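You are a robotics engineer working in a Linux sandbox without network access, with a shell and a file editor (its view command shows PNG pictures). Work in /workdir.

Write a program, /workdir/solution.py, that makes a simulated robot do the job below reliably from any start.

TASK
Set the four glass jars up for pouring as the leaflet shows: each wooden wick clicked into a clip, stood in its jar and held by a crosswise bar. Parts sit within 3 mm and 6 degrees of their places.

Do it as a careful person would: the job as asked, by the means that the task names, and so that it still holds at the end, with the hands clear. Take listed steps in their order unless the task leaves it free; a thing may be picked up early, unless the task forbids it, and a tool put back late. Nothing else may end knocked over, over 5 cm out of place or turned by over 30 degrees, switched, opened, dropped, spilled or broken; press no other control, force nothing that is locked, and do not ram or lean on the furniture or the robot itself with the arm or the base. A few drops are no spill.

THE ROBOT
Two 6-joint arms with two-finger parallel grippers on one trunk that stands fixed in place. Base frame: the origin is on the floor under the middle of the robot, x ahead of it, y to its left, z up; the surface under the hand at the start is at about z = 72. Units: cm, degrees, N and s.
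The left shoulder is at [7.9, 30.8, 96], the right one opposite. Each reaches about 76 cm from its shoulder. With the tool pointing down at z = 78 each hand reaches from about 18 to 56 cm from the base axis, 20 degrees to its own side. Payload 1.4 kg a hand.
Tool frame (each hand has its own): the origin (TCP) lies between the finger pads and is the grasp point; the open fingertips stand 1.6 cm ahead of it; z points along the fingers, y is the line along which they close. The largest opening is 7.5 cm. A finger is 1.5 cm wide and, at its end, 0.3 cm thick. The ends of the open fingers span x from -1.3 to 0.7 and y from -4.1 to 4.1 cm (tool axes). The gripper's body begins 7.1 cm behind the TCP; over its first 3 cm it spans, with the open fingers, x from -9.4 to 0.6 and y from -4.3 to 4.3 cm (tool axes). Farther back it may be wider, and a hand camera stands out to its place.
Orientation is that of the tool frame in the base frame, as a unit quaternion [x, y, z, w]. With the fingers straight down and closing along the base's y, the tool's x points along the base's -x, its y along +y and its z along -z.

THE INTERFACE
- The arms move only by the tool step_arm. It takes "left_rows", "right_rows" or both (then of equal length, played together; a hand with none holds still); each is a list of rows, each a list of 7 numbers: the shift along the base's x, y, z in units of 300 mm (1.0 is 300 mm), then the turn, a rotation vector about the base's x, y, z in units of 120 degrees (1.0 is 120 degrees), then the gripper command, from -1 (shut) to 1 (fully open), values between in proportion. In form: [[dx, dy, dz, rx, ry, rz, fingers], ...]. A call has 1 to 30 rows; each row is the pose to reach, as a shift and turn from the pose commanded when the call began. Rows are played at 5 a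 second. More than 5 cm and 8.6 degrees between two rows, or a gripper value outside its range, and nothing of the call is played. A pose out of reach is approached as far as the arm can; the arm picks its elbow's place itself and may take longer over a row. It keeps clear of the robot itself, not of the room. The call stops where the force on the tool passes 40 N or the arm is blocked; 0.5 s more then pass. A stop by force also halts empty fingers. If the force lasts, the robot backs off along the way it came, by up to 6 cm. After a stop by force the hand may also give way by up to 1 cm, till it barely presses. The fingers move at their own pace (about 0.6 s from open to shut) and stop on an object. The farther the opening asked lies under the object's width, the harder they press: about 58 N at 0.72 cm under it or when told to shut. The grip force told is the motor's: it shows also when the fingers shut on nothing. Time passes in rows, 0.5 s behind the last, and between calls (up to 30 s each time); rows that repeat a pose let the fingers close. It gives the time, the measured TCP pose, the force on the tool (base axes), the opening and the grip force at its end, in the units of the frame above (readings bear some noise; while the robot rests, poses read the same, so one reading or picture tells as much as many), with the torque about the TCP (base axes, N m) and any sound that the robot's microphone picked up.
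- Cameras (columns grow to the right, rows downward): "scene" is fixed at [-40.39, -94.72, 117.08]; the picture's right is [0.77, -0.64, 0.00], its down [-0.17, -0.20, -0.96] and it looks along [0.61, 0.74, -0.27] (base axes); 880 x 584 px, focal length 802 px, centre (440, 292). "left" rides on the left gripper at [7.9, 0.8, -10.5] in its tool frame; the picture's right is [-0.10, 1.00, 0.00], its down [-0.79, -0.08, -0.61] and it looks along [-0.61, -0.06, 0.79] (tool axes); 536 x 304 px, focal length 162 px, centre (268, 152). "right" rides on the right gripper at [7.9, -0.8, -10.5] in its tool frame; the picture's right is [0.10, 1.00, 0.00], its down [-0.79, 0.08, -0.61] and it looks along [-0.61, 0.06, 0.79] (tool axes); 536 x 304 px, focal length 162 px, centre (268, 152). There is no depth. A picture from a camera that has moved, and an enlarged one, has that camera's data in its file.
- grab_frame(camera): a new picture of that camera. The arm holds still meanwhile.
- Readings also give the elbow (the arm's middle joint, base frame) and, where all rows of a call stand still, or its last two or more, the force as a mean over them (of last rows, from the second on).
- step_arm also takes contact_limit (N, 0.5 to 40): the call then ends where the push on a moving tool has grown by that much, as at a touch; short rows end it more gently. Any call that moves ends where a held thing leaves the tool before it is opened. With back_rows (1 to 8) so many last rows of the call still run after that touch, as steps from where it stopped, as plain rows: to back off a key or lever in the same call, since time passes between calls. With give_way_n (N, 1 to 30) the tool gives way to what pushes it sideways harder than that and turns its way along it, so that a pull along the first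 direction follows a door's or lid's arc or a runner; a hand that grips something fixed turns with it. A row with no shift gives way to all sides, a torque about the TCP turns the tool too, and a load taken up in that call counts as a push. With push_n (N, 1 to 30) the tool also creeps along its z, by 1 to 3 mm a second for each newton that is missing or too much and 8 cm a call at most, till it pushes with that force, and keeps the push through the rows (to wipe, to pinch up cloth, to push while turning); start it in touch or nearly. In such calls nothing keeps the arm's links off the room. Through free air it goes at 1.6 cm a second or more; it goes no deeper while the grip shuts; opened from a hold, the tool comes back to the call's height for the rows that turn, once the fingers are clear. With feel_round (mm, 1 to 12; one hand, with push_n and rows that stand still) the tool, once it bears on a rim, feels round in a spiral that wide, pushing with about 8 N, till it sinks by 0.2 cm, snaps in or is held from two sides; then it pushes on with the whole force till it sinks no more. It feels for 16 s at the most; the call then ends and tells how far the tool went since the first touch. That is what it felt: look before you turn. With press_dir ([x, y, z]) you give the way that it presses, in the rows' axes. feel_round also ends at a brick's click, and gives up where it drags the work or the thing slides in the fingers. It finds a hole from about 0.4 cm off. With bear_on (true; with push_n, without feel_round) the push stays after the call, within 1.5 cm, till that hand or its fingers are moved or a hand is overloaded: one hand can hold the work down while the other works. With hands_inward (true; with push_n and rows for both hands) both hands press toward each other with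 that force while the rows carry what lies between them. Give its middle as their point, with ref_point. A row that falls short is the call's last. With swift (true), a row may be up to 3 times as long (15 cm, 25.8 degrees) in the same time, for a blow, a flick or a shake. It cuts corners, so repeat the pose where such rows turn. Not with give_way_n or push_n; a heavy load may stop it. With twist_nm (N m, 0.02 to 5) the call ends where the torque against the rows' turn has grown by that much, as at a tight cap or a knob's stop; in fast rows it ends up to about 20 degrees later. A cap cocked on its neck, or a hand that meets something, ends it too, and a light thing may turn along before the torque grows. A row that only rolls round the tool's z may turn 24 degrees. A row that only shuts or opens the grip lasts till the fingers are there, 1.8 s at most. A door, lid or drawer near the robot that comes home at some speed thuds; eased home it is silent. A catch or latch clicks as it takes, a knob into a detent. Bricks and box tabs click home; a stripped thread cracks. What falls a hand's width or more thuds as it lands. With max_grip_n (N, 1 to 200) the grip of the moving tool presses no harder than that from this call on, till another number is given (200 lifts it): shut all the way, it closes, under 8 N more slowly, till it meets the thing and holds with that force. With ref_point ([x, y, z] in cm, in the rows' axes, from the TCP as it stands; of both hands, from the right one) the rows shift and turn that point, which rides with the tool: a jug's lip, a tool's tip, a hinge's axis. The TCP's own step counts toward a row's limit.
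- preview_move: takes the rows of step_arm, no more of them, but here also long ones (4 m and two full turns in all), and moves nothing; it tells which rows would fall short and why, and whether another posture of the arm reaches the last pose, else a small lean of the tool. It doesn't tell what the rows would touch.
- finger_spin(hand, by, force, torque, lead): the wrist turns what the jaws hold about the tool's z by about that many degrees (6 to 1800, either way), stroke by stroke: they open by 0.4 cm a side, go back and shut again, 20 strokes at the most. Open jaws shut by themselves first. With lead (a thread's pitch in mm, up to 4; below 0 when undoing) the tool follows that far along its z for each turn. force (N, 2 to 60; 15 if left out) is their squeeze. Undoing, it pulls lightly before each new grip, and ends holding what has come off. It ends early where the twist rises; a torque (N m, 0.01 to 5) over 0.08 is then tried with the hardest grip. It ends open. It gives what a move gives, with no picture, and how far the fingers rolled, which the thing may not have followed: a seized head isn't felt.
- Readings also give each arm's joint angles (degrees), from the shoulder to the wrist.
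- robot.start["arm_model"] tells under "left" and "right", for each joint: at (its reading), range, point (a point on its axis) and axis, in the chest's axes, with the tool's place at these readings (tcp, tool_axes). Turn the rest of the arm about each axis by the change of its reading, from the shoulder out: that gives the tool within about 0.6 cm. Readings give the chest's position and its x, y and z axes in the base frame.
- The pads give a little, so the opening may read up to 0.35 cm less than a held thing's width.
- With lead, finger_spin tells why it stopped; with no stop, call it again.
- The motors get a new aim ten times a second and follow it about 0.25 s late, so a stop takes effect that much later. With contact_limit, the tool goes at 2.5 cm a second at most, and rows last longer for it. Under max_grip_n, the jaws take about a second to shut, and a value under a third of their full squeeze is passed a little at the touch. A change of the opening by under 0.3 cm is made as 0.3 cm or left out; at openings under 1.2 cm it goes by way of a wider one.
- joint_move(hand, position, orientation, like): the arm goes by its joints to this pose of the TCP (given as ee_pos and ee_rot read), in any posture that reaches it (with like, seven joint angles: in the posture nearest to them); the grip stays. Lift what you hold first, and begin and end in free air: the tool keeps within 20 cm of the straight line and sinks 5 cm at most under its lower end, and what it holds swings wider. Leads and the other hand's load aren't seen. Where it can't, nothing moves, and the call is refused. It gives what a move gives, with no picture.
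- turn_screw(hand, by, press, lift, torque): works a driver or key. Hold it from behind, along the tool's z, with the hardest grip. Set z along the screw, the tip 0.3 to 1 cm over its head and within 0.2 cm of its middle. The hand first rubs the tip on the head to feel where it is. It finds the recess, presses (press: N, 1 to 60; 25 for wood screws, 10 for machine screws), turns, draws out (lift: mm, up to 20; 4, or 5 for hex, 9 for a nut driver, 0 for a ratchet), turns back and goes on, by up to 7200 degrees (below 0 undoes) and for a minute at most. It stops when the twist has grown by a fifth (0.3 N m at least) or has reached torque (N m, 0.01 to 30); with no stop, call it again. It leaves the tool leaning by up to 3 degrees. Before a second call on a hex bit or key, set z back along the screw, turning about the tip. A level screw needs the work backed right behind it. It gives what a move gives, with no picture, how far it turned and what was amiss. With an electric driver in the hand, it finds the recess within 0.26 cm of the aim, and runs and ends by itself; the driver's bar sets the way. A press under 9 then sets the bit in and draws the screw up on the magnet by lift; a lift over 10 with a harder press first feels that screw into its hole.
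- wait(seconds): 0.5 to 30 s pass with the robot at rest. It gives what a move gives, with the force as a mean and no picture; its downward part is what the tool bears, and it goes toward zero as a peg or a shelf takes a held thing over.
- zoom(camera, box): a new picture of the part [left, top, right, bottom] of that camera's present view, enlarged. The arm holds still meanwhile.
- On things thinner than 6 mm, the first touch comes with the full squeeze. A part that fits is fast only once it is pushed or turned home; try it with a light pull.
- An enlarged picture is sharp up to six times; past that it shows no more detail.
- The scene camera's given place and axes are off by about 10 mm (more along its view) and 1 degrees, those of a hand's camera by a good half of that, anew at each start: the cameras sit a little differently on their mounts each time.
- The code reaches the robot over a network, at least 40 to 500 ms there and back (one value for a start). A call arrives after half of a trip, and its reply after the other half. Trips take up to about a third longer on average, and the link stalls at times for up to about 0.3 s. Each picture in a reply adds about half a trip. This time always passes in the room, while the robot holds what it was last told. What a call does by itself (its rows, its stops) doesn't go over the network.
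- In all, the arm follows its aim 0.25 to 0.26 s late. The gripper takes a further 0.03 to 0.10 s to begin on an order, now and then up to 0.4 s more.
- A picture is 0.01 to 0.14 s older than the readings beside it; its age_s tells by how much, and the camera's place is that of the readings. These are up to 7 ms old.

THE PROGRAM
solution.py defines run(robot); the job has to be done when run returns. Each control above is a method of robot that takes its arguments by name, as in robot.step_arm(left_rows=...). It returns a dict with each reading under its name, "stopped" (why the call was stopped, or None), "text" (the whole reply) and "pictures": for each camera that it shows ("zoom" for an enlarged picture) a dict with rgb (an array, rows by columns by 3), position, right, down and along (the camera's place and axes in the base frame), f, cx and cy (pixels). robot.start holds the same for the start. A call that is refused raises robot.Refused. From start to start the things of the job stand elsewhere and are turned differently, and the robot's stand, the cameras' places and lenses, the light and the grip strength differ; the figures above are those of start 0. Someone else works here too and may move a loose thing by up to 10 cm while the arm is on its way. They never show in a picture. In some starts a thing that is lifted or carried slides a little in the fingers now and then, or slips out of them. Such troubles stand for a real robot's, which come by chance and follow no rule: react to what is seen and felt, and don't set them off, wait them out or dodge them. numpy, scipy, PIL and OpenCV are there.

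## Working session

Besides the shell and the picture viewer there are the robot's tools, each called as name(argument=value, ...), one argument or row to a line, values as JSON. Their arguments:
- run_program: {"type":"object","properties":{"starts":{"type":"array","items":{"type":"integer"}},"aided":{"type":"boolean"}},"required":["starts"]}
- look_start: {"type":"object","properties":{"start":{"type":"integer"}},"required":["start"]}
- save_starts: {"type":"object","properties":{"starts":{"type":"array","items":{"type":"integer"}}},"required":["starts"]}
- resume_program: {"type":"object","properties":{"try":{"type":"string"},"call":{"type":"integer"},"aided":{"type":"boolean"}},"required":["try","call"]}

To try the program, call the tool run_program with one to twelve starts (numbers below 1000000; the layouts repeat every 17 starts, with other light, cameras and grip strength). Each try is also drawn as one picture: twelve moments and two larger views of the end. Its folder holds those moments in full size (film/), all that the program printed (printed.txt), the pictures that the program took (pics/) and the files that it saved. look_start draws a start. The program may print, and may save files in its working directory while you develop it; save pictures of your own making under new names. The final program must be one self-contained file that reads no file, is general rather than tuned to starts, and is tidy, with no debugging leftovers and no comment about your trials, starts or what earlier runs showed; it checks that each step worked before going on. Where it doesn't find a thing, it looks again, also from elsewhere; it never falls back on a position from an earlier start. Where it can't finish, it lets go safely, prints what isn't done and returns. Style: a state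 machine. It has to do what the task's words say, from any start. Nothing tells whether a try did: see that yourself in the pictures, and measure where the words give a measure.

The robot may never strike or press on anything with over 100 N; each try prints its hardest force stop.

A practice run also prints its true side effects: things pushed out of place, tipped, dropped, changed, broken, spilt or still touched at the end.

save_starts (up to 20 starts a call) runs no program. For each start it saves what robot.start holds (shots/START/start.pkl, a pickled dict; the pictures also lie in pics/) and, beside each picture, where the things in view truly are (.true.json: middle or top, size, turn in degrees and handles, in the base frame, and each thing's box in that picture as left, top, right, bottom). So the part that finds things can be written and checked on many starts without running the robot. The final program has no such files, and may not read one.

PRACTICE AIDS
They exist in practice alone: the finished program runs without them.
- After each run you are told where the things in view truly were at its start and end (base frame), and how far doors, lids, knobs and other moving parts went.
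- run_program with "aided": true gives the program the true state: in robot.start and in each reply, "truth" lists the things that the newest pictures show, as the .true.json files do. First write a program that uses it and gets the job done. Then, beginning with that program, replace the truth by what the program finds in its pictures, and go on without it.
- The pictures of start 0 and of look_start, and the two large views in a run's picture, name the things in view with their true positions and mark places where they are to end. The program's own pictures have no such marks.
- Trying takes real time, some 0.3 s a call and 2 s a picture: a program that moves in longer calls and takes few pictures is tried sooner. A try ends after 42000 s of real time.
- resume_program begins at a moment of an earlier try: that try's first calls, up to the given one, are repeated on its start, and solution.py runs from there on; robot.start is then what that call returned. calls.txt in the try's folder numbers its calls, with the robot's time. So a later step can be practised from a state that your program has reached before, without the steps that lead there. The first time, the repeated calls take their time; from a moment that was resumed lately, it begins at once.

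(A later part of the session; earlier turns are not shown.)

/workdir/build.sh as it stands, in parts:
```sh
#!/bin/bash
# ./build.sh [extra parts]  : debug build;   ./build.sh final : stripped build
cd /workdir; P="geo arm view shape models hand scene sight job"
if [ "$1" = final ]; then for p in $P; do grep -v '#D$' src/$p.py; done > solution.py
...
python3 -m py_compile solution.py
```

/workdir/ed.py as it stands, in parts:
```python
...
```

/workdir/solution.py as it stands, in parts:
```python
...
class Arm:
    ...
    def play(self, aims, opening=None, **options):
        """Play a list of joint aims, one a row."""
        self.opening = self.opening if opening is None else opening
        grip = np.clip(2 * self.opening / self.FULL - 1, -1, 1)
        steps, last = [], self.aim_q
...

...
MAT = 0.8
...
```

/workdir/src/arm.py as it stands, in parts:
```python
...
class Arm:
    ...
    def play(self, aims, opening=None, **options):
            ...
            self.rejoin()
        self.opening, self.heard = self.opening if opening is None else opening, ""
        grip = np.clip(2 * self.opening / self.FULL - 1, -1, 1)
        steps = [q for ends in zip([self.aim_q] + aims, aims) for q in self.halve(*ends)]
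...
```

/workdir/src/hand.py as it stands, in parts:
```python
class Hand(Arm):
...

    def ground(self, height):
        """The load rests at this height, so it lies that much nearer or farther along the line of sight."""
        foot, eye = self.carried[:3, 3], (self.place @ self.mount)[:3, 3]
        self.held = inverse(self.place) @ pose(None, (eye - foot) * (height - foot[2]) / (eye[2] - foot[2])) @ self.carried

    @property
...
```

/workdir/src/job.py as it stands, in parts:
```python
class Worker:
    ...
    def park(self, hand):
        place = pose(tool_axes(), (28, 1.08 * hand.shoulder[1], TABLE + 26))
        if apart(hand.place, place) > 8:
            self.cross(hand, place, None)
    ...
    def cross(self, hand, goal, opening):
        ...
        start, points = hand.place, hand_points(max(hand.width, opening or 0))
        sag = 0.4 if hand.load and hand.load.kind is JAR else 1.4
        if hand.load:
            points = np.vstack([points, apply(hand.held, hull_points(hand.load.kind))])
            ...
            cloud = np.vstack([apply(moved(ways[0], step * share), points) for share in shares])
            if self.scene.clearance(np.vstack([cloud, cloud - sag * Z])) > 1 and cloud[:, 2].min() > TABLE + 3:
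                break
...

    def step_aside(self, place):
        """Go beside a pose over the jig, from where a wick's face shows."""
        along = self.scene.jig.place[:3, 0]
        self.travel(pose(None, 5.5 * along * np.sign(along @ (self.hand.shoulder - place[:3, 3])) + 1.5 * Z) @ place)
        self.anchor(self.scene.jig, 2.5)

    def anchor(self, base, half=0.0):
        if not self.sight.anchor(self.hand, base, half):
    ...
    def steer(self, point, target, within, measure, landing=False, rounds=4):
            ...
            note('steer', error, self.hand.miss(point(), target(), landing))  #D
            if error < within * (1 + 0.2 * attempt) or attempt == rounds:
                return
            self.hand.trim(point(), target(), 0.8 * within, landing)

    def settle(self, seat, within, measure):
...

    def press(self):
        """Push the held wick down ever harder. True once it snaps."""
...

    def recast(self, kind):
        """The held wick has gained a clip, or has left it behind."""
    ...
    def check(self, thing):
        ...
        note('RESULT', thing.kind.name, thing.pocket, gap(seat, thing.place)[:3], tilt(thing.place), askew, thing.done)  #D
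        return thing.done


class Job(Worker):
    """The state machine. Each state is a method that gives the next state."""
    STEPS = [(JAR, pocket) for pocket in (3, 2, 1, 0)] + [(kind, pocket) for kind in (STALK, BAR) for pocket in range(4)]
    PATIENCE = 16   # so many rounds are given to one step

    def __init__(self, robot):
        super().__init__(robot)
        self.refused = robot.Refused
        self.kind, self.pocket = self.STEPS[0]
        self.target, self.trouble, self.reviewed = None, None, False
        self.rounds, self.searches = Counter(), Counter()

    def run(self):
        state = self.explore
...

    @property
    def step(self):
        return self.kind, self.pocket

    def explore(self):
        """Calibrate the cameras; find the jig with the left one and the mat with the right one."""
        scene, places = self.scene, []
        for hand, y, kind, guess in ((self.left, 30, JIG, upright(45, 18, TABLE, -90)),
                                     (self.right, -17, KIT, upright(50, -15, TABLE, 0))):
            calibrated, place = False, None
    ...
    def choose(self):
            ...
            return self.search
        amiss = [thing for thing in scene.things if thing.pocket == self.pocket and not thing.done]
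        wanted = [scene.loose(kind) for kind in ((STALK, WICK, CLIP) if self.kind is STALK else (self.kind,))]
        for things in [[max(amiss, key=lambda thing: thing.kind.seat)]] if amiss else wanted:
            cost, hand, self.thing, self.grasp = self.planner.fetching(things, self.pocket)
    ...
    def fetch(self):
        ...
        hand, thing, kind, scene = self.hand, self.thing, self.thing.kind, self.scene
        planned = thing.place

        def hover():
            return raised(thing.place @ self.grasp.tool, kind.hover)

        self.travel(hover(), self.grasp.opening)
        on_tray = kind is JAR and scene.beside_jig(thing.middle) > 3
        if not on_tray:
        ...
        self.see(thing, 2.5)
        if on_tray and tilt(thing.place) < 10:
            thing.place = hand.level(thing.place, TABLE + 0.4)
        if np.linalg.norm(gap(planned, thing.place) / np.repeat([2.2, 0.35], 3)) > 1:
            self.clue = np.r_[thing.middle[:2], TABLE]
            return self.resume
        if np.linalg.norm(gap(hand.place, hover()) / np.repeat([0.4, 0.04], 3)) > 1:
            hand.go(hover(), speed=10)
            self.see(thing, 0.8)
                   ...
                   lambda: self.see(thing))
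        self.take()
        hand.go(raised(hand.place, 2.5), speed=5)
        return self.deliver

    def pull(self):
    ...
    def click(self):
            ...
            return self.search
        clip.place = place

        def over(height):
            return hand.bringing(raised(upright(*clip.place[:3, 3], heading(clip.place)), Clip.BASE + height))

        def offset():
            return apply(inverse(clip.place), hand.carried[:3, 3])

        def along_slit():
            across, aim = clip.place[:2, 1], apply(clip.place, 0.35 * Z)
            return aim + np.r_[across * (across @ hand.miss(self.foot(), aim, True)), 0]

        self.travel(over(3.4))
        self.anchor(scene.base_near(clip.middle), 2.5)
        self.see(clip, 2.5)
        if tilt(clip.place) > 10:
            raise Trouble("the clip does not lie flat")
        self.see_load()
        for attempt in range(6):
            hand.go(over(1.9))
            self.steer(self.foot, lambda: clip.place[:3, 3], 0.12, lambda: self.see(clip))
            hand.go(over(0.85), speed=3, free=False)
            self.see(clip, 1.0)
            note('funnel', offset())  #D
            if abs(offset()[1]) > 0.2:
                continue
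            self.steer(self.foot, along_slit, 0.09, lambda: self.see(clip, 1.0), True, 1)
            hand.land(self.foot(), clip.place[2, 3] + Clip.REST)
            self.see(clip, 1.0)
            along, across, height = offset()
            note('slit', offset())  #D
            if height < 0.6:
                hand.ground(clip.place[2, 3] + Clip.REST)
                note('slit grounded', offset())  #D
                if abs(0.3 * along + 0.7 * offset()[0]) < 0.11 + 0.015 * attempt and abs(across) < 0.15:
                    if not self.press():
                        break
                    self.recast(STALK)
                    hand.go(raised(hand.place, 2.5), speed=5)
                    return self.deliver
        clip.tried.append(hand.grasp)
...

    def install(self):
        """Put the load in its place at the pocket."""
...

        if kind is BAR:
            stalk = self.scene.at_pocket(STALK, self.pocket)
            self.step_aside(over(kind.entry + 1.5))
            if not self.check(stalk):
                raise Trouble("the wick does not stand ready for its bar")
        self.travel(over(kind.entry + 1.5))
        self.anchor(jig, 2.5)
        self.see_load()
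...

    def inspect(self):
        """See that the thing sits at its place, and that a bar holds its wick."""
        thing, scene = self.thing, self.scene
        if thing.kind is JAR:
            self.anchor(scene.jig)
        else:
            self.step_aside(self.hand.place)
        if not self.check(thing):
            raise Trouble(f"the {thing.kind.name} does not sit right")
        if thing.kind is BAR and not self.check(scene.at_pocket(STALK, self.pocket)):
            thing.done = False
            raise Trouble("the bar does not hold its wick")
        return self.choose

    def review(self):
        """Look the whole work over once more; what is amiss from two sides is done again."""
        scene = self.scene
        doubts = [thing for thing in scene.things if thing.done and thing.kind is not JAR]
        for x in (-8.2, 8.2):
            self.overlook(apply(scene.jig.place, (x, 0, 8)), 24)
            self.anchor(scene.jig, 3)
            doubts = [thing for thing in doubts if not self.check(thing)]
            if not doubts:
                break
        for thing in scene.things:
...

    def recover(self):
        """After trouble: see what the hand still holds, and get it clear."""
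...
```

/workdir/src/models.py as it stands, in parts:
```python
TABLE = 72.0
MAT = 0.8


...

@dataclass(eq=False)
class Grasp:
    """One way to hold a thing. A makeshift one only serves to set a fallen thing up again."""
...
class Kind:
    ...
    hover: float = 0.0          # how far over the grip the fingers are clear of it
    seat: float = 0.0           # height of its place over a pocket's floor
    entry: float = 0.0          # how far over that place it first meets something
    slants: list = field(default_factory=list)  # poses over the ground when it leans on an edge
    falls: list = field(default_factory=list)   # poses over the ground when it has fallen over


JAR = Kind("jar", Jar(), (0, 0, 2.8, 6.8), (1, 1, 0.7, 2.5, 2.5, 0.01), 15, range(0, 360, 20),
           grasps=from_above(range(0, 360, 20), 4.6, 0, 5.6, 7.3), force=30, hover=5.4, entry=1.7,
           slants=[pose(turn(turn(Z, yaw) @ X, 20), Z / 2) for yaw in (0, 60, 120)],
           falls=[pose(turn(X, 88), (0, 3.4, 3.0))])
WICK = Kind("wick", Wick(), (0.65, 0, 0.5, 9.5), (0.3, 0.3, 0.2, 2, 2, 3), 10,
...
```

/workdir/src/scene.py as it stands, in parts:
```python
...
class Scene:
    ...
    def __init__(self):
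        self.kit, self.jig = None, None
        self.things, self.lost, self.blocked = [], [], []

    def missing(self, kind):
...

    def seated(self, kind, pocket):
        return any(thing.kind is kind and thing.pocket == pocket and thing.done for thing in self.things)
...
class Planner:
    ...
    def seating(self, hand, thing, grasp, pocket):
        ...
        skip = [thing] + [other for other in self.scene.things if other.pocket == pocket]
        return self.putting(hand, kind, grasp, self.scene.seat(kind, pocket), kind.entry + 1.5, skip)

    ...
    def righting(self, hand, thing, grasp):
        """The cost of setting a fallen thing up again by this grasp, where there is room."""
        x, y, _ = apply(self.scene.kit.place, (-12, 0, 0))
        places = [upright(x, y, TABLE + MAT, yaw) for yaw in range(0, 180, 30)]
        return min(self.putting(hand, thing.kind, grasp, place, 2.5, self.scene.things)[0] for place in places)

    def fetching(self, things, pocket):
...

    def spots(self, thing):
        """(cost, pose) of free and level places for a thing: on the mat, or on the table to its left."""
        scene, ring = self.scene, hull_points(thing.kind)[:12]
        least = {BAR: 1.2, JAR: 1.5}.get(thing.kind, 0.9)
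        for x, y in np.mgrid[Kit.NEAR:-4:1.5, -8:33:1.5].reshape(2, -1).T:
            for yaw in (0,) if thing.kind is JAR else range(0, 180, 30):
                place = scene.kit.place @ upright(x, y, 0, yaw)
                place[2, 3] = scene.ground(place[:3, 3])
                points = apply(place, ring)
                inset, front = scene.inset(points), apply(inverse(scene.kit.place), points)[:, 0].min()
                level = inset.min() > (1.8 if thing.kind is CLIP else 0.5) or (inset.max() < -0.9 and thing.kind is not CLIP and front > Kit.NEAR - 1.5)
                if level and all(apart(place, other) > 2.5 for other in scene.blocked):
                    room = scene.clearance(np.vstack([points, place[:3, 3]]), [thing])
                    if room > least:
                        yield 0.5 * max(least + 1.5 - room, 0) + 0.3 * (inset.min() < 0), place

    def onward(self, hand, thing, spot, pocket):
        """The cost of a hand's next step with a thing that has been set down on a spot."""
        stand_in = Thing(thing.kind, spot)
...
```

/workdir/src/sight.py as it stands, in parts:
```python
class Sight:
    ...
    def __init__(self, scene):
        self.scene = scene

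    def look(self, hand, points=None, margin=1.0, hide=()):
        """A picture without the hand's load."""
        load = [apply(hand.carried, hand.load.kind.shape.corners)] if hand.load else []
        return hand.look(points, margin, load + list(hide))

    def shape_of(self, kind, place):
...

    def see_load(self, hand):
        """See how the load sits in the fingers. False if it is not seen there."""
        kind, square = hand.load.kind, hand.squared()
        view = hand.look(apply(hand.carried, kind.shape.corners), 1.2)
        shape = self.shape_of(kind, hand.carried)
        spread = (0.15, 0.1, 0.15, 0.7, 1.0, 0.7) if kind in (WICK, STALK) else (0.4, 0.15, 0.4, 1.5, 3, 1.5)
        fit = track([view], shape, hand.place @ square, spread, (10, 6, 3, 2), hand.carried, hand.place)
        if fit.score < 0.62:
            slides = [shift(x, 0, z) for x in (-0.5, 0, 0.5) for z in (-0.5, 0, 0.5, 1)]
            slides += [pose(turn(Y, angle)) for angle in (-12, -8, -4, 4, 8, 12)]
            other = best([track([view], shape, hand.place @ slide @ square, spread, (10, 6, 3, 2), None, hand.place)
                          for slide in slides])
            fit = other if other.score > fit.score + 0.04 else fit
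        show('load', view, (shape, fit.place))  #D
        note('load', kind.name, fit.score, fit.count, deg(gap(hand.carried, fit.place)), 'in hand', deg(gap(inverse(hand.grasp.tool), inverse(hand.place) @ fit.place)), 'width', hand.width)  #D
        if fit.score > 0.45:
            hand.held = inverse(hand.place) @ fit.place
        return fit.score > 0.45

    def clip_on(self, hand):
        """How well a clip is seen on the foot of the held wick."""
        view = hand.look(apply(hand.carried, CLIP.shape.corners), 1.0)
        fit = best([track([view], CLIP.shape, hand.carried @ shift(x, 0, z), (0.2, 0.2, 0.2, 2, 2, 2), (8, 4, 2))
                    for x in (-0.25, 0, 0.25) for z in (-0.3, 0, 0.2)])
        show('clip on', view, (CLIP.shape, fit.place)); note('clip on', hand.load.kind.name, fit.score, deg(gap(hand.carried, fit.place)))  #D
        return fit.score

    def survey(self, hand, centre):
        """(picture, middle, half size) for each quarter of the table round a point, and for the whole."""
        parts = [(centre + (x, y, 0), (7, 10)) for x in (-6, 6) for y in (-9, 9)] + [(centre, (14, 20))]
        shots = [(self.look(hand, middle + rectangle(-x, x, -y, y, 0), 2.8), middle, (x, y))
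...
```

```bash
cd /workdir
python3 - <<'E'
from ed import sub
# ---- models: makeshift grasps
sub('models','''@dataclass(eq=False)
class Kind:''','''def jar_rolls():
    """Grasps across a lying jar that turn it onto its base, or so far that it rocks onto it."""
    lying = pose(turn(X, 90), (0, 4.4, 0))
    for yaw, way in ((90, 1), (270, -1)):
        for lean, left in ((42, 0), (42, 12), (30, 22), (15, 24)):
            yield Grasp(inverse(lying) @ pinch(yaw, way * lean, 0, 0.3), 5.6, 7.3, left / 20,
                        pose(turn(X, left), (0, 0, 2.4 * math.sin(math.radians(left)))))


@dataclass(eq=False)
class Kind:''')
sub('models','grasps=from_above(range(0, 360, 20), 4.6, 0, 5.6, 7.3), force=30','grasps=[*from_above(range(0, 360, 20), 4.6, 0, 5.6, 7.3), *jar_rolls()], force=30')
# ---- planner
sub('scene','''        x, y, _ = apply(self.scene.kit.place, (-12, 0, 0))
        places = [upright(x, y, TABLE + MAT, yaw) for yaw in range(0, 180, 30)]
        return min(self.putting(hand, thing.kind, grasp, place, 2.5, self.scene.things)[0] for place in places)
''','''        scene, yaws = self.scene, (0,) if thing.kind is JAR else range(0, 180, 30)
        places = [upright(36, 0.45 * hand.shoulder[1], TABLE + MAT, yaw) for yaw in yaws]
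        skip = scene.things + [scene.kit, scene.jig]
        return min(self.putting(hand, thing.kind, grasp, place, 2.5, skip)[0] for place in places)
''')
sub('scene','''    @property
    def fallen(self):
        return tilt(self.place) > 45
''','''    @property
    def fallen(self):
        return tilt(self.place) > 45

    def hover(self, grasp):
        """The pose of the tool from which it comes down to a grasp."""
        way = Z if self.fallen else self.place[:3, 2]
        return pose(None, way * self.kind.hover) @ self.place @ grasp.tool
''')
# ---- sight
old=open('src/sight.py').read()
a=old.index('    def see_load(self'); b=old.index('    def clip_on(self')
new='''    def see_load(self, hand):
        """See how the load sits in the fingers, in which it may have slid. False if it is not seen there."""
        kind, square = hand.load.kind, hand.squared()
        corners, edge_on = apply(hand.carried, kind.shape.corners), kind in (WICK, STALK)
        view, shape = hand.look(np.vstack([corners, corners - Z]), 1.0), self.shape_of(kind, hand.carried)
        spread = (0.15, 0.1, 0.15, 0.7, 1.0, 0.7) if edge_on else (0.4, 0.15, 0.4, 1.5, 3, 1.5)
        fit = track([view], shape, hand.place @ square, spread, (10, 6, 3, 2), hand.carried, hand.place)
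        if fit.score < 0.62:
            slides = [shift(x, 0, z) for x in (-0.5, 0.5) for z in (-0.5, 0, 0.5, 1)]
            slides += [pose(turn(Y, angle)) for angle in (-12, -8, -4, 4, 8, 12)]
            guesses = [raised(hand.place @ square, -drop) for drop in (-0.5, 0.5, 1, 1.5, 2, 2.5)]
            guesses += [] if edge_on else [hand.place @ slide @ square for slide in slides]
            other = best([track([view], shape, guess, spread, (10, 6, 3, 2), None, hand.place) for guess in guesses])
            fit = other if other.score > fit.score + 0.05 else fit
        show('load', view, (shape, fit.place))  #D
        note('load', kind.name, fit.score, fit.count, deg(gap(hand.carried, fit.place)), 'in hand', deg(gap(inverse(hand.grasp.tool), inverse(hand.place) @ fit.place)), 'width', hand.width)  #D
        if fit.score > 0.45:
            hand.held = inverse(hand.place) @ fit.place
        return fit.score > 0.45

    def wick_in(self, clip):
        """How far the wick in a clip's slit lies off its middle, by where the wood ends. None if that is not seen."""
        view, xs = self.latest, np.arange(0.2, 1.05, 0.01)
        side = np.sign(apply(inverse(clip.place), view.eye[:3, 3])[0])
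        grid = np.stack(np.broadcast_arrays(side * xs[:, None], np.linspace(-0.04, 0.04, 5), Clip.REST), -1)
        tones = sample(view.soft(0.8), view.project(apply(clip.place, grid))).mean(1)
        drops = np.convolve(tones[:, 0] - tones[:, 2], np.sign(np.arange(-5, 6)) / -5, "valid")
        return side * (xs[5 + drops.argmax()] - 0.63) if drops.max() > 0.12 else None

'''
open('src/sight.py','w').write(old[:a]+new+old[b:])
sub('sight','''        self.scene = scene

''','''        self.scene, self.latest = scene, None

''')
sub('sight','''        return hand.look(points, margin, load + list(hide))
''','''        self.latest = hand.look(points, margin, load + list(hide))
        return self.latest
''')
# ---- job
sub('job','''        place = pose(tool_axes(), (28, 1.08 * hand.shoulder[1], TABLE + 26))
        if apart(hand.place, place) > 8:''','''        side = np.sign(hand.shoulder[1])
        place = pose(tool_axes(30 * side), (26, 42 * side, TABLE + 26))
        if apart(hand.place, place) > 5:''')
sub('job','''        sag = 0.4 if hand.load and hand.load.kind is JAR else 1.4
''','')
sub('job','cloud - sag * Z]','cloud - 1.4 * Z]')
sub('job','''            if error < within * (1 + 0.2 * attempt) or attempt == rounds:
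                return
            self.hand.trim(point(), target(), 0.8 * within, landing)
''','''            if error < (within * (1 + 0.2 * attempt) if attempt < rounds else 2 * within + 0.25):
                return
            if attempt < rounds:
                self.hand.trim(point(), target(), 0.8 * within, landing)
        raise Trouble(f"the {self.hand.side} hand does not come to its place")
''')
sub('job','''        planned = thing.place

        def hover():
            return raised(thing.place @ self.grasp.tool, kind.hover)

        self.travel(hover(), self.grasp.opening)
''','''        planned = thing.place
        self.travel(thing.hover(self.grasp), self.grasp.opening)
''')
sub('job','if on_tray and tilt(thing.place) < 10:','if on_tray and tilt(thing.place) < 5:')
sub('job','''        if np.linalg.norm(gap(hand.place, hover()) / np.repeat([0.4, 0.04], 3)) > 1:
            hand.go(hover(), speed=10)''','''        if np.linalg.norm(gap(hand.place, thing.hover(self.grasp)) / np.repeat([0.4, 0.04], 3)) > 1:
            hand.go(thing.hover(self.grasp), speed=10)''')
sub('job','''        self.take()
        hand.go(raised(hand.place, 2.5), speed=5)
        return self.deliver
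''','''        self.take()
        hand.go(raised(hand.place, 3.6 if kind is JAR else 2.5), speed=5)
        return self.deliver
''')
E
grep -n "def click" -A52 src/job.py | head -5; python3 - <<'E'
import sys; sys.path.insert(0,'/workdir')
import os; os.chdir('/workdir')
from dev import *
V=views('024_start38'); v,name,it=V[43]; p=it[0][1]
for d in (0,0.5,1,1.5,2,2.5):
    f=track([v],JAR.shape,raised(p,-d),(0.4,0.15,0.4,1.5,3,1.5),(10,6,3,2)); print(d,round(f.score,2),deg(gap(p,f.place)))
E
```

```text
357:    def click(self):
358-        """Push the wick into a clip till it snaps."""
359-        hand, scene = self.hand, self.scene
360-        cost, place, clip = self.planner.clicking(hand, self.thing, hand.hold, scene.ready_clips() or scene.loose(CLIP))
361-        if math.isinf(cost):
0 0.43 [-0.01  0.    0.01 -0.02  0.05  0.  ]
0.5 0.4 [ 0.01 -0.02 -0.24 -0.5  -0.15  0.  ]
1 0.37 [-0.   -0.01 -0.91 -0.43  0.02  0.  ]
1.5 0.4 [-0.03  0.02 -1.52 -0.15  0.31  0.01]
2 0.75 [ 0.01 -0.02 -2.36 -0.81 -0.52 -0.  ]
2.5 0.75 [ 0.01 -0.02 -2.36 -0.8  -0.51 -0.  ]
```

```bash
cd /workdir && python3 - <<'E'
from ed import sub
sub('arm','''        self.opening, self.heard = self.opening if opening is None else opening, ""
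''','''        self.opening = self.opening if opening is None else opening
''')
sub('models','''    seat: float = 0.0 ''','''    lift: float = 2.5           # how far it is raised over what it stood on
    seat: float = 0.0 ''')
sub('models','force=30, hover=5.4, entry=1.7,','force=30, hover=5.4, lift=3.6, entry=1.7,')
sub('job','3.6 if kind is JAR else 2.5','kind.lift')
sub('scene','self.scene.seat(kind, pocket), kind.entry + 1.5, skip)','self.scene.seat(kind, pocket), kind.approach, skip)')
sub('models','''    falls: list = field(default_factory=list)   # poses over the ground when it has fallen over
''','''    falls: list = field(default_factory=list)   # poses over the ground when it has fallen over

    @property
    def approach(self):
        """From how far over its place at a pocket it is lowered."""
        return self.entry + self.lift - 1
''')
old=open('src/job.py').read()
def between(a,b,new):
    global old
    i=old.index(a); j=old.index(b,i); old=old[:i]+new+old[j:]
between('    def step_aside(self','    def anchor(self','')
between('    def press(self','    def recast(self','''    def over_clip(self, clip, height):
        """The pose of the tool that holds the wick upright over a clip's plate."""
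        return self.hand.bringing(raised(upright(*clip.place[:3, 3], heading(clip.place)), Clip.BASE + height))

    def thread(self, clip, within):
        """Lower the wick into a clip's slit. True if it rests there close enough to the middle."""
        hand = self.hand

        def offset():
            return apply(inverse(clip.place), hand.carried[:3, 3])

        def along_slit():
            across, aim = clip.place[:2, 1], apply(clip.place, 0.35 * Z)
            return aim + np.r_[across * (across @ hand.miss(self.foot(), aim, True)), 0]

        self.steer(self.foot, lambda: clip.place[:3, 3], 0.12, lambda: self.see(clip))
        hand.go(self.over_clip(clip, 0.85), speed=3, free=False)
        self.see(clip, 1.0)
        note('funnel', offset())  #D
        if abs(offset()[1]) > 0.2:
            return False
        self.steer(self.foot, along_slit, 0.09, lambda: self.see(clip, 1.0), True, 1)
        hand.land(self.foot(), clip.place[2, 3] + Clip.REST)
        self.see(clip, 1.0)
        note('slit', offset())  #D
        if offset()[2] > 0.6:
            return False
        hand.ground(clip.place[2, 3] + Clip.REST)
        along = self.sight.wick_in(clip)
        note('slit grounded', offset(), 'seen', along)  #D
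        if along is not None:
            hand.correct(clip.place[:3, 0] * (along - offset()[0]))
        return abs(offset()[0]) < within and abs(offset()[1]) < 0.15

    def press(self):
        """Push the held wick down ever harder, till it snaps."""
        hand, q = self.hand, self.hand.q
        for force in (8, 12, 16, 20, 24, 28):
            hand.bear(q, self.foot(), [force - 2, force, force])
            if "snap" in hand.heard:
                break
        note('pressed', force, hand.heard, hand.force, np.degrees(hand.q - q))  #D
        hand.bear(q, self.foot(), [0.6 * force, 0.3 * force, 0])
        hand.relax()

''')
between('''        return thing.done


class Job''','class Job','''        return thing.done

    def amiss(self, things, place):
        """Those things at a pocket that fail the check from two points beside a pose, where a wick's face shows."""
        along = self.scene.jig.place[:3, 0]
        for distance in (5.5, 8) * np.sign(along @ (self.hand.shoulder - place[:3, 3]), ndmin=1):
            if things:
                self.travel(pose(None, distance * along + 1.5 * Z) @ place)
                self.anchor(self.scene.jig, 2.5)
                things = [thing for thing in things if not self.check(thing)]
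        return things


'''.replace('''        along = self.scene.jig.place[:3, 0]
        for distance in (5.5, 8) * np.sign(along @ (self.hand.shoulder - place[:3, 3]), ndmin=1):''','''        along = self.scene.jig.place[:3, 0]
        along = along * np.sign(along @ (self.hand.shoulder - place[:3, 3]))
        for distance in (5.5, 8):'''))
between('''        clip.place = place

        def over(height):''','    def install(self','''        clip.place = place
        self.travel(self.over_clip(clip, 3.4))
        self.sight.anchor(hand, scene.base_near(clip.middle), 2.5)
        self.see(clip, 2.5)
        if tilt(clip.place) > 10:
            raise Trouble("the clip does not lie flat")
        self.see_load()
        hand.heard, presses = "", 0
        for attempt in range(7):
            hand.go(self.over_clip(clip, 1.9), speed=5)
            if "snap" in hand.heard or presses == 2:
                break
            if self.thread(clip, 0.08 + 0.02 * attempt):
                presses += 1
                self.press()
        if "snap" not in hand.heard:
            clip.tried.append(hand.grasp)
            raise Trouble("the wick did not click")
        self.recast(STALK)
        hand.go(self.over_clip(clip, 3), speed=5)
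        return self.deliver

    def set_down(self):
        """Stand the load on a free spot. A spot at which this fails is not used again."""
        hand, thing, scene = self.hand, self.thing, self.scene
        base = scene.base_near(self.target[:3, 3])
        scene.blocked.append(self.target)
        self.travel(hand.bringing(raised(self.target, thing.kind.lift)))
        self.sight.anchor(hand, base, 2.5)
        self.see_load()
        hand.go(hand.bringing(raised(self.target, 0.5)))
        if not self.settle(self.target, 0.7, lambda: self.sight.anchor(hand, base)):
            raise Trouble(f"the {thing.kind.name} does not come down on the table")
        self.let_go()
        self.see(thing, 1.2 if hand.grasp.release is None else 3.0)
        scene.blocked.pop()
        thing.tried = []
        return self.choose

''')
between('''        if kind is BAR:
            stalk = ''','        self.anchor(jig, 2.5)','''        stalk = self.scene.at_pocket(STALK, self.pocket)
        if kind is BAR and self.amiss([stalk], over(kind.approach)):
            raise Trouble("the wick does not stand ready for its bar")
        self.travel(over(kind.approach))
''')
between('    def inspect(self','    def recover(self','''    def inspect(self):
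        """See that the thing sits at its place, and that a bar holds its wick."""
        hand, thing, scene = self.hand, self.thing, self.scene
        if thing.kind is JAR:
            self.anchor(scene.jig)
            amiss = not self.check(thing)
        else:
            self.posts[self.pocket] = hand, inverse(scene.jig.place) @ hand.place
            amiss = self.amiss(scene.inserts(self.pocket), hand.place)
        if amiss:
            thing.done = False
            raise Trouble(f"the {thing.kind.name} does not sit right")
        return self.choose

    def review(self):
        """Look the whole work over once more; what is amiss is done again."""
        scene = self.scene
        self.reviewed = True
        for pocket, (self.hand, post) in sorted(self.posts.items()):
            if scene.seated(BAR, pocket) and self.amiss(scene.inserts(pocket), scene.jig.place @ post):
                scene.at_pocket(BAR, pocket).done = self.reviewed = False
        return self.choose

''')
open('src/job.py','w').write(old)
sub('job','''        self.rounds, self.searches = Counter(), Counter()
''','''        self.rounds, self.searches = Counter(), Counter()
        self.posts = {}     # for each pocket, the hand that last worked there and its pose over the jig
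''')
sub('scene','''    def seated(self, kind, pocket):''','''    def inserts(self, pocket):
        """The wick and the bar that have been put at a pocket."""
        return [thing for thing in self.things if thing.pocket == pocket and thing.kind in (STALK, BAR)]

    def seated(self, kind, pocket):''')
sub('hand','''    def ground(self, height):
        """The load rests at this height, so it lies that much nearer or farther along the line of sight."""
        foot, eye = self.carried[:3, 3], (self.place @ self.mount)[:3, 3]
        self.held = inverse(self.place) @ pose(None, (eye - foot) * (height - foot[2]) / (eye[2] - foot[2])) @ self.carried
''','''    def correct(self, way):
        """The load lies so far from where it was thought to lie."""
        self.held = inverse(self.place) @ pose(None, way) @ self.carried

    def ground(self, height):
        """The load rests at this height, so it lies that much nearer or farther along the line of sight."""
        foot, eye = self.carried[:3, 3], (self.place @ self.mount)[:3, 3]
        self.correct((eye - foot) * (height - foot[2]) / (eye[2] - foot[2]))
''')
sub('job','''        amiss = [thing for thing in scene.things if thing.pocket == self.pocket and not thing.done]
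''','''        wrong = [thing for thing in scene.things if thing.pocket == self.pocket and not thing.done]
''')
sub('job','[[max(amiss, key=lambda thing: thing.kind.seat)]] if amiss else wanted','[[max(wrong, key=lambda thing: thing.kind.seat)]] if wrong else wanted')
E
./build.sh && python3 - <<'E'
from plan_test import *
for st in (0,3,14):
    sc,hands=world(st); P=Planner(sc,hands)
    for h in hands:
        side=np.sign(h.shoulder[1]); p=pose(tool_axes(30*side),(26,42*side,98)); print(h.strain(p),np.degrees(h.solve(p)[0]).round())
    jar=sc.loose(JAR)[0]; sc.things=[t for t in sc.things if t.kind is not JAR or t is jar]
    for xy in ((0,0),(5,-12)):
      out=[]
      for yaw in range(0,360,30):
        p0=jar.place; jar.place=upright(*(p0[:2,3]+xy),72.0,yaw)@JAR.falls[0]; t=time.time()
        c,h,th,g=P.fetching([jar],0)
        if h is None: out.append('FAIL')
        else:
            sc.things.remove(jar); c2,p=P.relaying(h,jar,g,0); sc.things.append(jar)
            out.append('%s%.1f/%d/%d>%.1f %.0fs'%(h.side[0],c,lean(jar.place@g.tool),tilt(g.release),c2,time.time()-t))
        jar.place=p0
      print(st,(jar.place[:2,3]+xy).round(),out)
E
```

```text
0.4757181085146525 [-31.   1. 103.  75.  90.  -1.]
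0.4744638782303652 [-31.   1. 103.  75.  90.  -1.]
0 [37. 49.] ['l4.9/40/0>0.7 3s', 'l4.4/40/0>0.9 1s', 'l5.5/28/21>0.5 2s', 'l5.5/13/24>0.9 1s', 'l5.5/13/24>0.9 1s', 'l5.4/13/24>0.9 1s', 'l5.3/13/24>0.9 1s', 'l4.1/40/0>0.9 1s', 'l4.6/40/0>0.7 3s', 'l5.4/13/24>0.6 3s', 'l5.5/13/24>0.6 3s', 'l5.5/13/24>0.6 3s']
0 [42. 37.] ['l3.8/40/0>0.7 3s', 'l5.0/13/24>0.9 1s', 'l5.1/13/24>0.9 1s', 'l5.0/13/24>0.9 1s', 'l4.9/13/24>0.9 1s', 'l4.8/13/24>0.9 1s', 'l3.6/40/0>0.9 1s', 'l3.6/40/0>0.7 3s', 'l4.8/13/24>0.6 3s', 'l4.9/13/24>0.6 3s', 'l4.9/13/24>0.6 3s', 'l4.8/40/0>0.7 3s']
0.47625758091217707 [-31.   1. 103.  75.  90.  -1.]
0.4748294715931607 [-31.   1. 104.  75.  90.  -1.]
3 [32. 49.] ['l6.0/13/24>2.3 2s', 'l4.4/40/0>1.3 2s', 'l4.5/40/0>1.3 2s', 'l5.5/13/24>1.5 2s', 'l5.4/13/24>1.5 2s', 'l5.3/13/24>1.5 2s', 'l4.8/40/0>1.3 2s', 'l4.1/40/0>1.3 2s', 'l5.9/13/24>2.3 1s', 'l6.8/13/24>2.3 1s', 'l6.3/13/24>2.3 1s', 'l6.2/13/24>2.3 1s']
3 [37. 37.] ['l4.3/40/0>2.4 2s', 'l4.9/28/21>0.9 2s', 'l5.0/13/24>1.5 2s', 'l4.9/13/24>1.5 2s', 'l4.9/13/24>1.5 2s', 'l4.8/28/21>0.9 2s', 'l3.6/40/0>1.3 2s', 'l4.1/40/0>1.3 2s', 'l5.5/13/24>2.3 1s', 'l5.7/13/24>2.3 1s', 'l5.8/13/24>2.3 1s', 'l5.6/13/24>2.3 1s']
0.47505251555953365 [-31.   1. 104.  75.  90.  -1.]
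0.4748629234588054 [-31.   1. 103.  75.  90.  -1.]
14 [47. 44.] ['l4.2/40/0>inf 0s', 'l5.4/13/24>inf 0s', 'l6.7/13/24>inf 0s', 'FAIL', 'FAIL', 'l7.5/13/24>inf 0s', 'l5.2/13/24>inf 0s', 'l3.9/40/0>inf 0s', 'l4.0/40/0>inf 0s', 'l4.7/40/0>inf 0s', 'l4.9/40/0>inf 0s', 'l4.3/40/0>inf 0s']
14 [52. 32.] ['l3.9/40/0>inf 0s', 'l7.7/13/24>inf 0s', 'FAIL', 'FAIL', 'FAIL', 'FAIL', 'l4.1/40/0>inf 0s', 'l3.5/40/0>inf 0s', 'l3.6/40/0>inf 0s', 'l4.0/40/0>inf 0s', 'l3.9/40/0>inf 0s', 'l3.7/40/0>inf 0s']
```

```bash
cd /workdir && python3 - <<'E'
from ed import sub
sub('models','''    lying = pose(turn(X, 90), (0, 4.4, 0))
    for yaw, way in ((90, 1), (270, -1)):
        for lean, left in ((42, 0), (42, 12), (30, 22), (15, 24)):
            yield Grasp(inverse(lying) @ pinch(yaw, way * lean, 0, 0.3), 5.6, 7.3, left / 20,
                        pose(turn(X, left), (0, 0, 2.4 * math.sin(math.radians(left)))))
''','''    for yaw, way in ((90, 1), (270, -1)):
        for lean, left, hold in ((42, 0, 4.4), (42, 12, 4.4), (30, 20, 4.4), (15, 24, 4.6), (1, 28, 5.5)):
            tool = inverse(pose(turn(X, 90), hold * Y)) @ pinch(yaw, way * lean, 0, 0.3)
            yield Grasp(tool, 5.6, 7.3, (left / 18) ** 2, pose(turn(X, left), 2.4 * math.sin(math.radians(left)) * Z))
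''')
sub('scene','''        self.things, self.lost, self.blocked = [], [], []
''','''        self.things, self.lost = [], []
        self.stands, self.blocked = [], []  # where jars stood on the tray; spots at which nothing could be set down
''')
old=open('src/scene.py').read()
a=old.index('    def spots(self'); b=old.index('    def onward(self')
new='''    def spots(self, thing):
        """(cost, pose) of free and level places for a thing: on the mat, on the table to its left, or on the tray."""
        scene, kind, ring = self.scene, thing.kind, hull_points(thing.kind)[:12]
        least, places = {BAR: 1.2, JAR: 1.5}.get(kind, 0.9), list(scene.stands) if kind is JAR else []
        for x, y in np.mgrid[Kit.NEAR:-4:1.5, -8:33:1.5].reshape(2, -1).T:
            for yaw in (0,) if kind is JAR else range(0, 180, 30):
                local = upright(x, y, 0, yaw)
                place, inset = scene.kit.place @ local, scene.inset(apply(scene.kit.place @ local, ring))
                on_mat = inset.min() > (1.8 if kind is CLIP else 0.5)
                on_table = inset.max() < -0.9 and apply(local, ring)[:, 0].min() > Kit.NEAR - 1.5
                if on_mat or on_table and kind is not CLIP:
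                    places.append(raised(place, MAT * on_mat))
        for place in places:
            room = scene.clearance(np.vstack([apply(place, ring), place[:3, 3]]), [thing])
            if room > least and all(apart(place, other) > 2.5 for other in scene.blocked):
                yield 0.5 * max(least + 1.5 - room, 0) + 0.3 * (scene.inset(place[:3, 3]) < 0), place

'''
open('src/scene.py','w').write(old[:a]+new+old[b:])
sub('job','''            thing.place = hand.level(thing.place, TABLE + 0.4)
''','''            thing.place = hand.level(thing.place, TABLE + TRAY)
            scene.stands += [thing.place] * (not thing.tried)
''')
sub('models','''MAT = 0.8
''','''MAT, TRAY = 0.8, 0.4
''')
sub('job','(26, 42 * side, TABLE + 26)','(27, 42 * side, TABLE + 26)')
E
./build.sh && python3 - <<'E'
from plan_test import *
for st in (3,14,16):
    sc,hands=world(st); P=Planner(sc,hands)
    sc.stands=[t.place for t in sc.loose(JAR)]
    jar=sc.loose(JAR)[0]; sc.things=[t for t in sc.things if t.kind is not JAR or t is jar]
    for xy in ((0,0),(5,-12)):
      out=[]
      for yaw in range(0,360,30):
        p0=jar.place; jar.place=upright(*(p0[:2,3]+xy),72.0,yaw)@JAR.falls[0]; t=time.time()
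        c,h,th,g=P.fetching([jar],0)
        if h is None: out.append('FAIL')
        else:
            sc.things.remove(jar); c2,p=P.relaying(h,jar,g,0); sc.things.append(jar)
            out.append('%s%.1f/%d/%d>%.1f'%(h.side[0],c,lean(jar.place@g.tool),tilt(g.release),c2))
        jar.place=p0
      print(st,(jar.place[:2,3]+xy).round(),' '.join(out))
E
```

```text
3 [32. 49.] l6.5/40/0>1.0 l4.4/40/0>1.0 l4.5/40/0>1.0 l5.8/28/19>0.9 l6.0/13/24>1.0 l5.9/28/19>0.9 l4.8/40/0>1.0 l4.1/40/0>1.0 l6.6/13/24>1.0 l6.7/1/27>1.0 l6.7/1/27>1.0 l6.8/13/24>1.0
3 [37. 37.] l4.3/40/0>1.0 l5.1/28/19>0.9 l5.2/28/19>0.9 l5.5/13/24>1.0 l5.4/13/24>1.0 l4.9/28/19>0.9 l3.6/40/0>1.0 l4.1/40/0>1.0 l6.1/13/24>1.0 l6.2/1/27>1.0 l6.3/1/27>1.0 l6.2/13/24>1.0
14 [47. 44.] l4.2/40/0>0.5 l5.6/28/19>0.3 l6.8/1/27>0.3 l6.9/1/27>0.3 l6.8/1/27>0.3 l6.6/1/27>0.3 l5.8/13/24>0.3 l3.9/40/0>0.5 l4.0/40/0>0.5 l4.7/40/0>0.5 l4.9/40/0>0.5 l4.3/40/0>0.5
14 [52. 32.] l3.9/40/0>0.5 l8.5/13/24>0.3 l8.8/1/27>0.3 l8.9/1/27>0.3 l7.8/1/27>0.3 l6.4/1/27>0.3 l4.1/40/0>0.5 l3.5/40/0>0.5 l3.6/40/0>0.5 l4.0/40/0>0.5 l3.9/40/0>0.5 l3.7/40/0>0.5
16 [47. 59.] l4.3/40/0>0.6 l5.1/40/0>0.6 l8.0/1/27>0.6 FAIL FAIL FAIL FAIL l6.5/13/24>0.6 l4.1/40/0>0.6 l4.2/40/0>0.6 l4.3/40/0>0.6 l4.3/40/0>0.6
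16 [52. 47.] l3.8/40/0>0.6 l6.1/13/24>0.6 FAIL FAIL FAIL FAIL l6.7/1/27>0.6 l3.6/40/0>0.6 l3.7/40/0>0.6 l3.7/40/0>0.6 l3.8/40/0>0.6 l3.8/40/0>0.6
```

```bash
cd /workdir && python3 - <<'E'
from ed import sub
sub('job','scene.stands += [thing.place] * (not thing.tried)','scene.stands.append(thing.place)')
E
./build.sh && cp -r src old/src_ctx7b
```

```text
(no output)
```

run_program(
  starts=[43,38,37,40],
)

```text
start 43: the program ran to its end; ended at 1831 s after 1352 calls; force stops 0; side effects: none; picture: runs/028_start43/film.png
truly, at the start (base frame, cm): pouring jig middle [39.9, 16.9, 73.4], turned -98.0 degrees; glass jar middle [36.9, 53.6, 75.8], turned -90.0 degrees; wick clip middle [43.0, -6.4, 73.4], turned 0.0 degrees; centring bar middle [34.7, -6.4, 73.6], turned 0.0 degrees; glass jar middle [36.9, 44.4, 75.8], turned -90.0 degrees; wick clip middle [44.2, -12.9, 73.4], turned -48.0 degrees; centring bar middle [31.0, -12.5, 73.2], turned 4.0 degrees; glass jar middle [46.1, 44.4, 75.8], turned -90.0 degrees; wick clip middle [43.0, -17.2, 73.4], turned 0.0 degrees; centring bar middle [34.7, -17.2, 73.6], turned 0.0 degrees; glass jar middle [46.1, 53.6, 75.8], turned -90.0 degrees; wick clip middle [36.6, -28.6, 72.6], turned -12.0 degrees; centring bar middle [28.1, -26.4, 72.8], turned -84.0 degrees; wooden wick middle [49.0, -6.3, 77.5], turned 0.0 degrees; wooden wick middle [49.0, -11.9, 77.5], turned 0.0 degrees; wooden wick middle [49.0, -17.1, 77.5], turned 0.0 degrees
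truly, at the end (base frame, cm): pouring jig middle [39.9, 16.9, 73.4], turned -98.0 degrees; glass jar middle [40.5, 21.0, 76.4], turned -117.0 degrees; wick clip middle [37.6, -22.3, 73.4], turned 1.0 degrees; centring bar middle [34.3, -5.9, 73.6], turned 0.0 degrees; glass jar middle [39.3, 12.8, 76.4], turned -137.0 degrees; wick clip middle [39.2, -10.1, 73.4], turned 30.0 degrees; centring bar middle [30.8, -12.3, 73.2], turned 7.0 degrees; glass jar middle [38.3, 4.7, 76.4], turned -136.0 degrees; wick clip middle [42.6, -16.7, 73.4], turned 0.0 degrees; centring bar middle [34.3, -16.7, 73.6], turned 0.0 degrees; glass jar middle [41.6, 29.1, 76.4], turned -97.0 degrees; wick clip middle [36.6, -28.6, 72.6], turned -12.0 degrees; centring bar middle [28.1, -26.4, 72.8], turned -84.0 degrees; wooden wick middle [44.3, -18.3, 72.9], turned 8.0 degrees; wooden wick middle [48.6, -11.1, 77.5], turned 0.0 degrees; wooden wick middle [48.6, -16.5, 77.5], turned 0.0 degrees
a clip is not where it was
a clipped wick is not where it was
a wick is not where it was
a wick is not where it was
a wick is not where it was
a wick is not where it was
a wick is not where it was
the wick is not seen in the hand
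a wick is not where it was
the wick is not seen in the hand
a wick is not where it was
a wick is not where it was
a wick is not where it was
not done: clipped wick at pocket 1, clipped wick at pocket 2, clipped wick at pocket 3, clipped wick at pocket 4, bar at pocket 1, bar at pocket 2, bar at pocket 3, bar at pocket 4

start 38: the program ran to its end; ended at 910 s after 755 calls; force stops 0; side effects: none; picture: runs/028_start38/film.png
truly, at the start (base frame, cm): pouring jig middle [45.7, 9.0, 73.4], turned -96.0 degrees; glass jar middle [43.1, 42.9, 75.8], turned 100.0 degrees; wick clip middle [48.8, -14.5, 73.4], turned 108.0 degrees; centring bar middle [34.4, -13.7, 73.2], turned -16.0 degrees; glass jar middle [41.9, 34.4, 75.8], turned -90.0 degrees; wick clip middle [46.7, -20.9, 73.4], turned -3.0 degrees; centring bar middle [38.5, -20.4, 73.6], turned -3.0 degrees; glass jar middle [51.1, 34.4, 75.8], turned -90.0 degrees; wick clip middle [46.4, -26.3, 73.4], turned -3.0 degrees; centring bar middle [38.1, -25.8, 73.6], turned -3.0 degrees; glass jar middle [51.1, 43.6, 75.8], turned -90.0 degrees; wick clip middle [46.9, -32.7, 73.4], turned 31.0 degrees; centring bar middle [40.4, -34.7, 73.2], turned 138.0 degrees; wooden wick middle [53.1, -15.7, 77.5], turned -3.0 degrees; wooden wick middle [52.7, -21.3, 77.5], turned -3.0 degrees; wooden wick middle [52.4, -26.5, 77.5], turned -3.0 degrees
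truly, at the end (base frame, cm): pouring jig middle [45.7, 9.0, 73.4], turned -96.0 degrees; glass jar middle [46.1, 13.1, 76.4], turned 51.0 degrees; wick clip middle [45.2, 4.9, 74.1], turned -6.0 degrees; centring bar middle [47.1, 21.3, 79.9], turned -6.0 degrees; glass jar middle [45.3, 4.9, 76.4], turned 159.0 degrees; wick clip middle [47.2, 21.3, 74.1], turned -7.0 degrees; centring bar middle [46.2, 13.1, 79.9], turned 173.0 degrees; glass jar middle [44.4, -3.2, 76.4], turned -139.0 degrees; wick clip middle [46.1, 13.2, 74.1], turned -7.0 degrees; centring bar middle [44.5, -3.1, 79.9], turned -6.0 degrees; glass jar middle [47.0, 21.3, 76.4], turned -141.0 degrees; wick clip middle [44.4, -3.2, 74.1], turned -6.0 degrees; centring bar middle [45.2, 4.9, 79.9], turned 174.0 degrees; wooden wick middle [47.2, 21.3, 78.4], turned -7.0 degrees; wooden wick middle [46.1, 13.2, 78.4], turned -6.0 degrees; wooden wick middle [45.2, 4.9, 78.4], turned -6.0 degrees
all four jars are set up

start 37: the program ran to its end; ended at 1848 s after 1036 calls; force stops 0; side effects: none; picture: runs/028_start37/film.png
truly, at the start (base frame, cm): pouring jig middle [36.9, 12.2, 73.4], turned -91.0 degrees; glass jar middle [31.9, 48.6, 75.8], turned -90.0 degrees; wick clip middle [40.1, -12.9, 73.4], turned -111.0 degrees; centring bar middle [29.7, -11.4, 73.6], turned 0.0 degrees; glass jar middle [31.9, 39.4, 75.8], turned -90.0 degrees; wick clip middle [38.0, -16.8, 73.4], turned 0.0 degrees; centring bar middle [29.7, -16.8, 73.6], turned 0.0 degrees; glass jar middle [40.9, 40.6, 75.8], turned -78.0 degrees; wick clip middle [39.8, -24.5, 73.4], turned 72.0 degrees; centring bar middle [29.7, -22.2, 73.6], turned 0.0 degrees; glass jar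 middle [41.1, 48.6, 75.8], turned -90.0 degrees; wick clip middle [36.1, -32.6, 72.6], turned 124.0 degrees; centring bar middle [26.8, -29.2, 73.2], turned -15.0 degrees; wooden wick middle [44.0, -11.3, 77.5], turned 0.0 degrees; wooden wick middle [44.0, -16.9, 77.5], turned 0.0 degrees; wooden wick middle [44.0, -22.1, 77.5], turned 0.0 degrees
truly, at the end (base frame, cm): pouring jig middle [36.9, 12.2, 73.4], turned -91.0 degrees; glass jar middle [37.0, 16.3, 76.4], turned 127.0 degrees; wick clip middle [37.3, 24.5, 74.1], turned 179.0 degrees; centring bar middle [29.7, -11.4, 73.6], turned 0.0 degrees; glass jar middle [37.1, 24.4, 76.4], turned -73.0 degrees; wick clip middle [36.9, 16.3, 74.1], turned -1.0 degrees; centring bar middle [37.0, 16.3, 79.9], turned 179.0 degrees; glass jar middle [36.5, -0.1, 76.4], turned -180.0 degrees; wick clip middle [36.8, 8.2, 74.1], turned -1.0 degrees; centring bar middle [36.5, -0.1, 79.9], turned 0.0 degrees; glass jar middle [36.8, 8.2, 76.4], turned 167.0 degrees; wick clip middle [36.6, 0.0, 74.1], turned 179.0 degrees; centring bar middle [26.8, -29.2, 73.2], turned -15.0 degrees; wooden wick middle [37.3, 24.5, 78.4], turned -1.0 degrees; wooden wick middle [36.9, 16.3, 78.4], turned -1.0 degrees; wooden wick middle [36.8, 8.2, 78.4], turned -1.0 degrees
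a bar is not where it was
a bar is not where it was
a bar is not where it was
a bar is not where it was
the jig is not seen where it was
the jig is not seen where it was
a clipped wick is not where it was
a bar is not where it was
not done: clipped wick at pocket 1, bar at pocket 1, bar at pocket 2

start 40: the program ran to its end; ended at 2375 s after 2162 calls; force stops 0; side effects: none; picture: runs/028_start40/film.png
truly, at the start (base frame, cm): pouring jig middle [43.5, 24.9, 73.4], turned -61.0 degrees; glass jar middle [41.9, 58.6, 75.8], turned -90.0 degrees; wick clip middle [46.4, 0.6, 73.4], turned 160.0 degrees; centring bar middle [39.7, -1.4, 73.6], turned 0.0 degrees; glass jar middle [41.9, 49.4, 75.8], turned -90.0 degrees; wick clip middle [46.4, -8.4, 73.4], turned -135.0 degrees; centring bar middle [39.7, -6.8, 73.6], turned 0.0 degrees; glass jar middle [51.1, 49.4, 75.8], turned -90.0 degrees; wick clip middle [48.0, -12.2, 73.4], turned 0.0 degrees; centring bar middle [39.7, -12.2, 73.6], turned 0.0 degrees; glass jar middle [51.1, 58.6, 75.8], turned -90.0 degrees; wick clip middle [44.1, -24.3, 72.6], turned 71.0 degrees; centring bar middle [36.4, -19.6, 73.2], turned -22.0 degrees; wooden wick middle [54.0, -1.3, 77.5], turned 0.0 degrees; wooden wick middle [54.0, -6.9, 77.5], turned 0.0 degrees; wooden wick middle [54.0, -12.1, 77.5], turned 0.0 degrees
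truly, at the end (base frame, cm): pouring jig middle [43.5, 24.9, 73.4], turned -61.0 degrees; glass jar middle [41.5, 28.5, 76.4], turned -139.0 degrees; wick clip middle [37.6, 35.7, 74.1], turned -152.0 degrees; centring bar middle [37.4, 35.7, 79.9], turned 29.0 degrees; glass jar middle [45.4, 21.3, 76.4], turned 161.0 degrees; wick clip middle [42.7, -3.6, 73.4], turned -113.0 degrees; centring bar middle [41.4, 28.5, 79.9], turned 29.0 degrees; glass jar middle [49.5, 14.2, 76.4], turned -119.0 degrees; wick clip middle [41.5, 28.5, 74.1], turned -150.0 degrees; centring bar middle [39.8, -12.1, 73.6], turned 0.0 degrees; glass jar middle [37.5, 35.7, 76.4], turned -59.0 degrees; wick clip middle [44.1, -24.3, 72.6], turned 71.0 degrees; centring bar middle [36.5, -19.5, 73.2], turned -22.0 degrees; wooden wick middle [37.6, 35.7, 78.4], turned 28.0 degrees; wooden wick middle [44.1, -0.1, 73.5], turned -99.0 degrees; wooden wick middle [41.5, 28.5, 78.4], turned -151.0 degrees
a clip is not where it was
a wick is not where it was
the wick did not click
the wick did not click
the wick did not click
the wick did not click
the wick did not click
the wick did not click
the right hand does not come to its place
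the right hand does not come to its place
the wick did not click
the wick did not click
the wick did not click
the wick did not click
the wick did not click
the wick did not click
the wick did not click
the wick did not click
the wick did not click
a wick is not where it was
a wick is not where it was
a wick is not where it was
a wick is not where it was
a wick is not where it was
a wick is not where it was
not done: clipped wick at pocket 3, clipped wick at pocket 4, bar at pocket 3, bar at pocket 4
```

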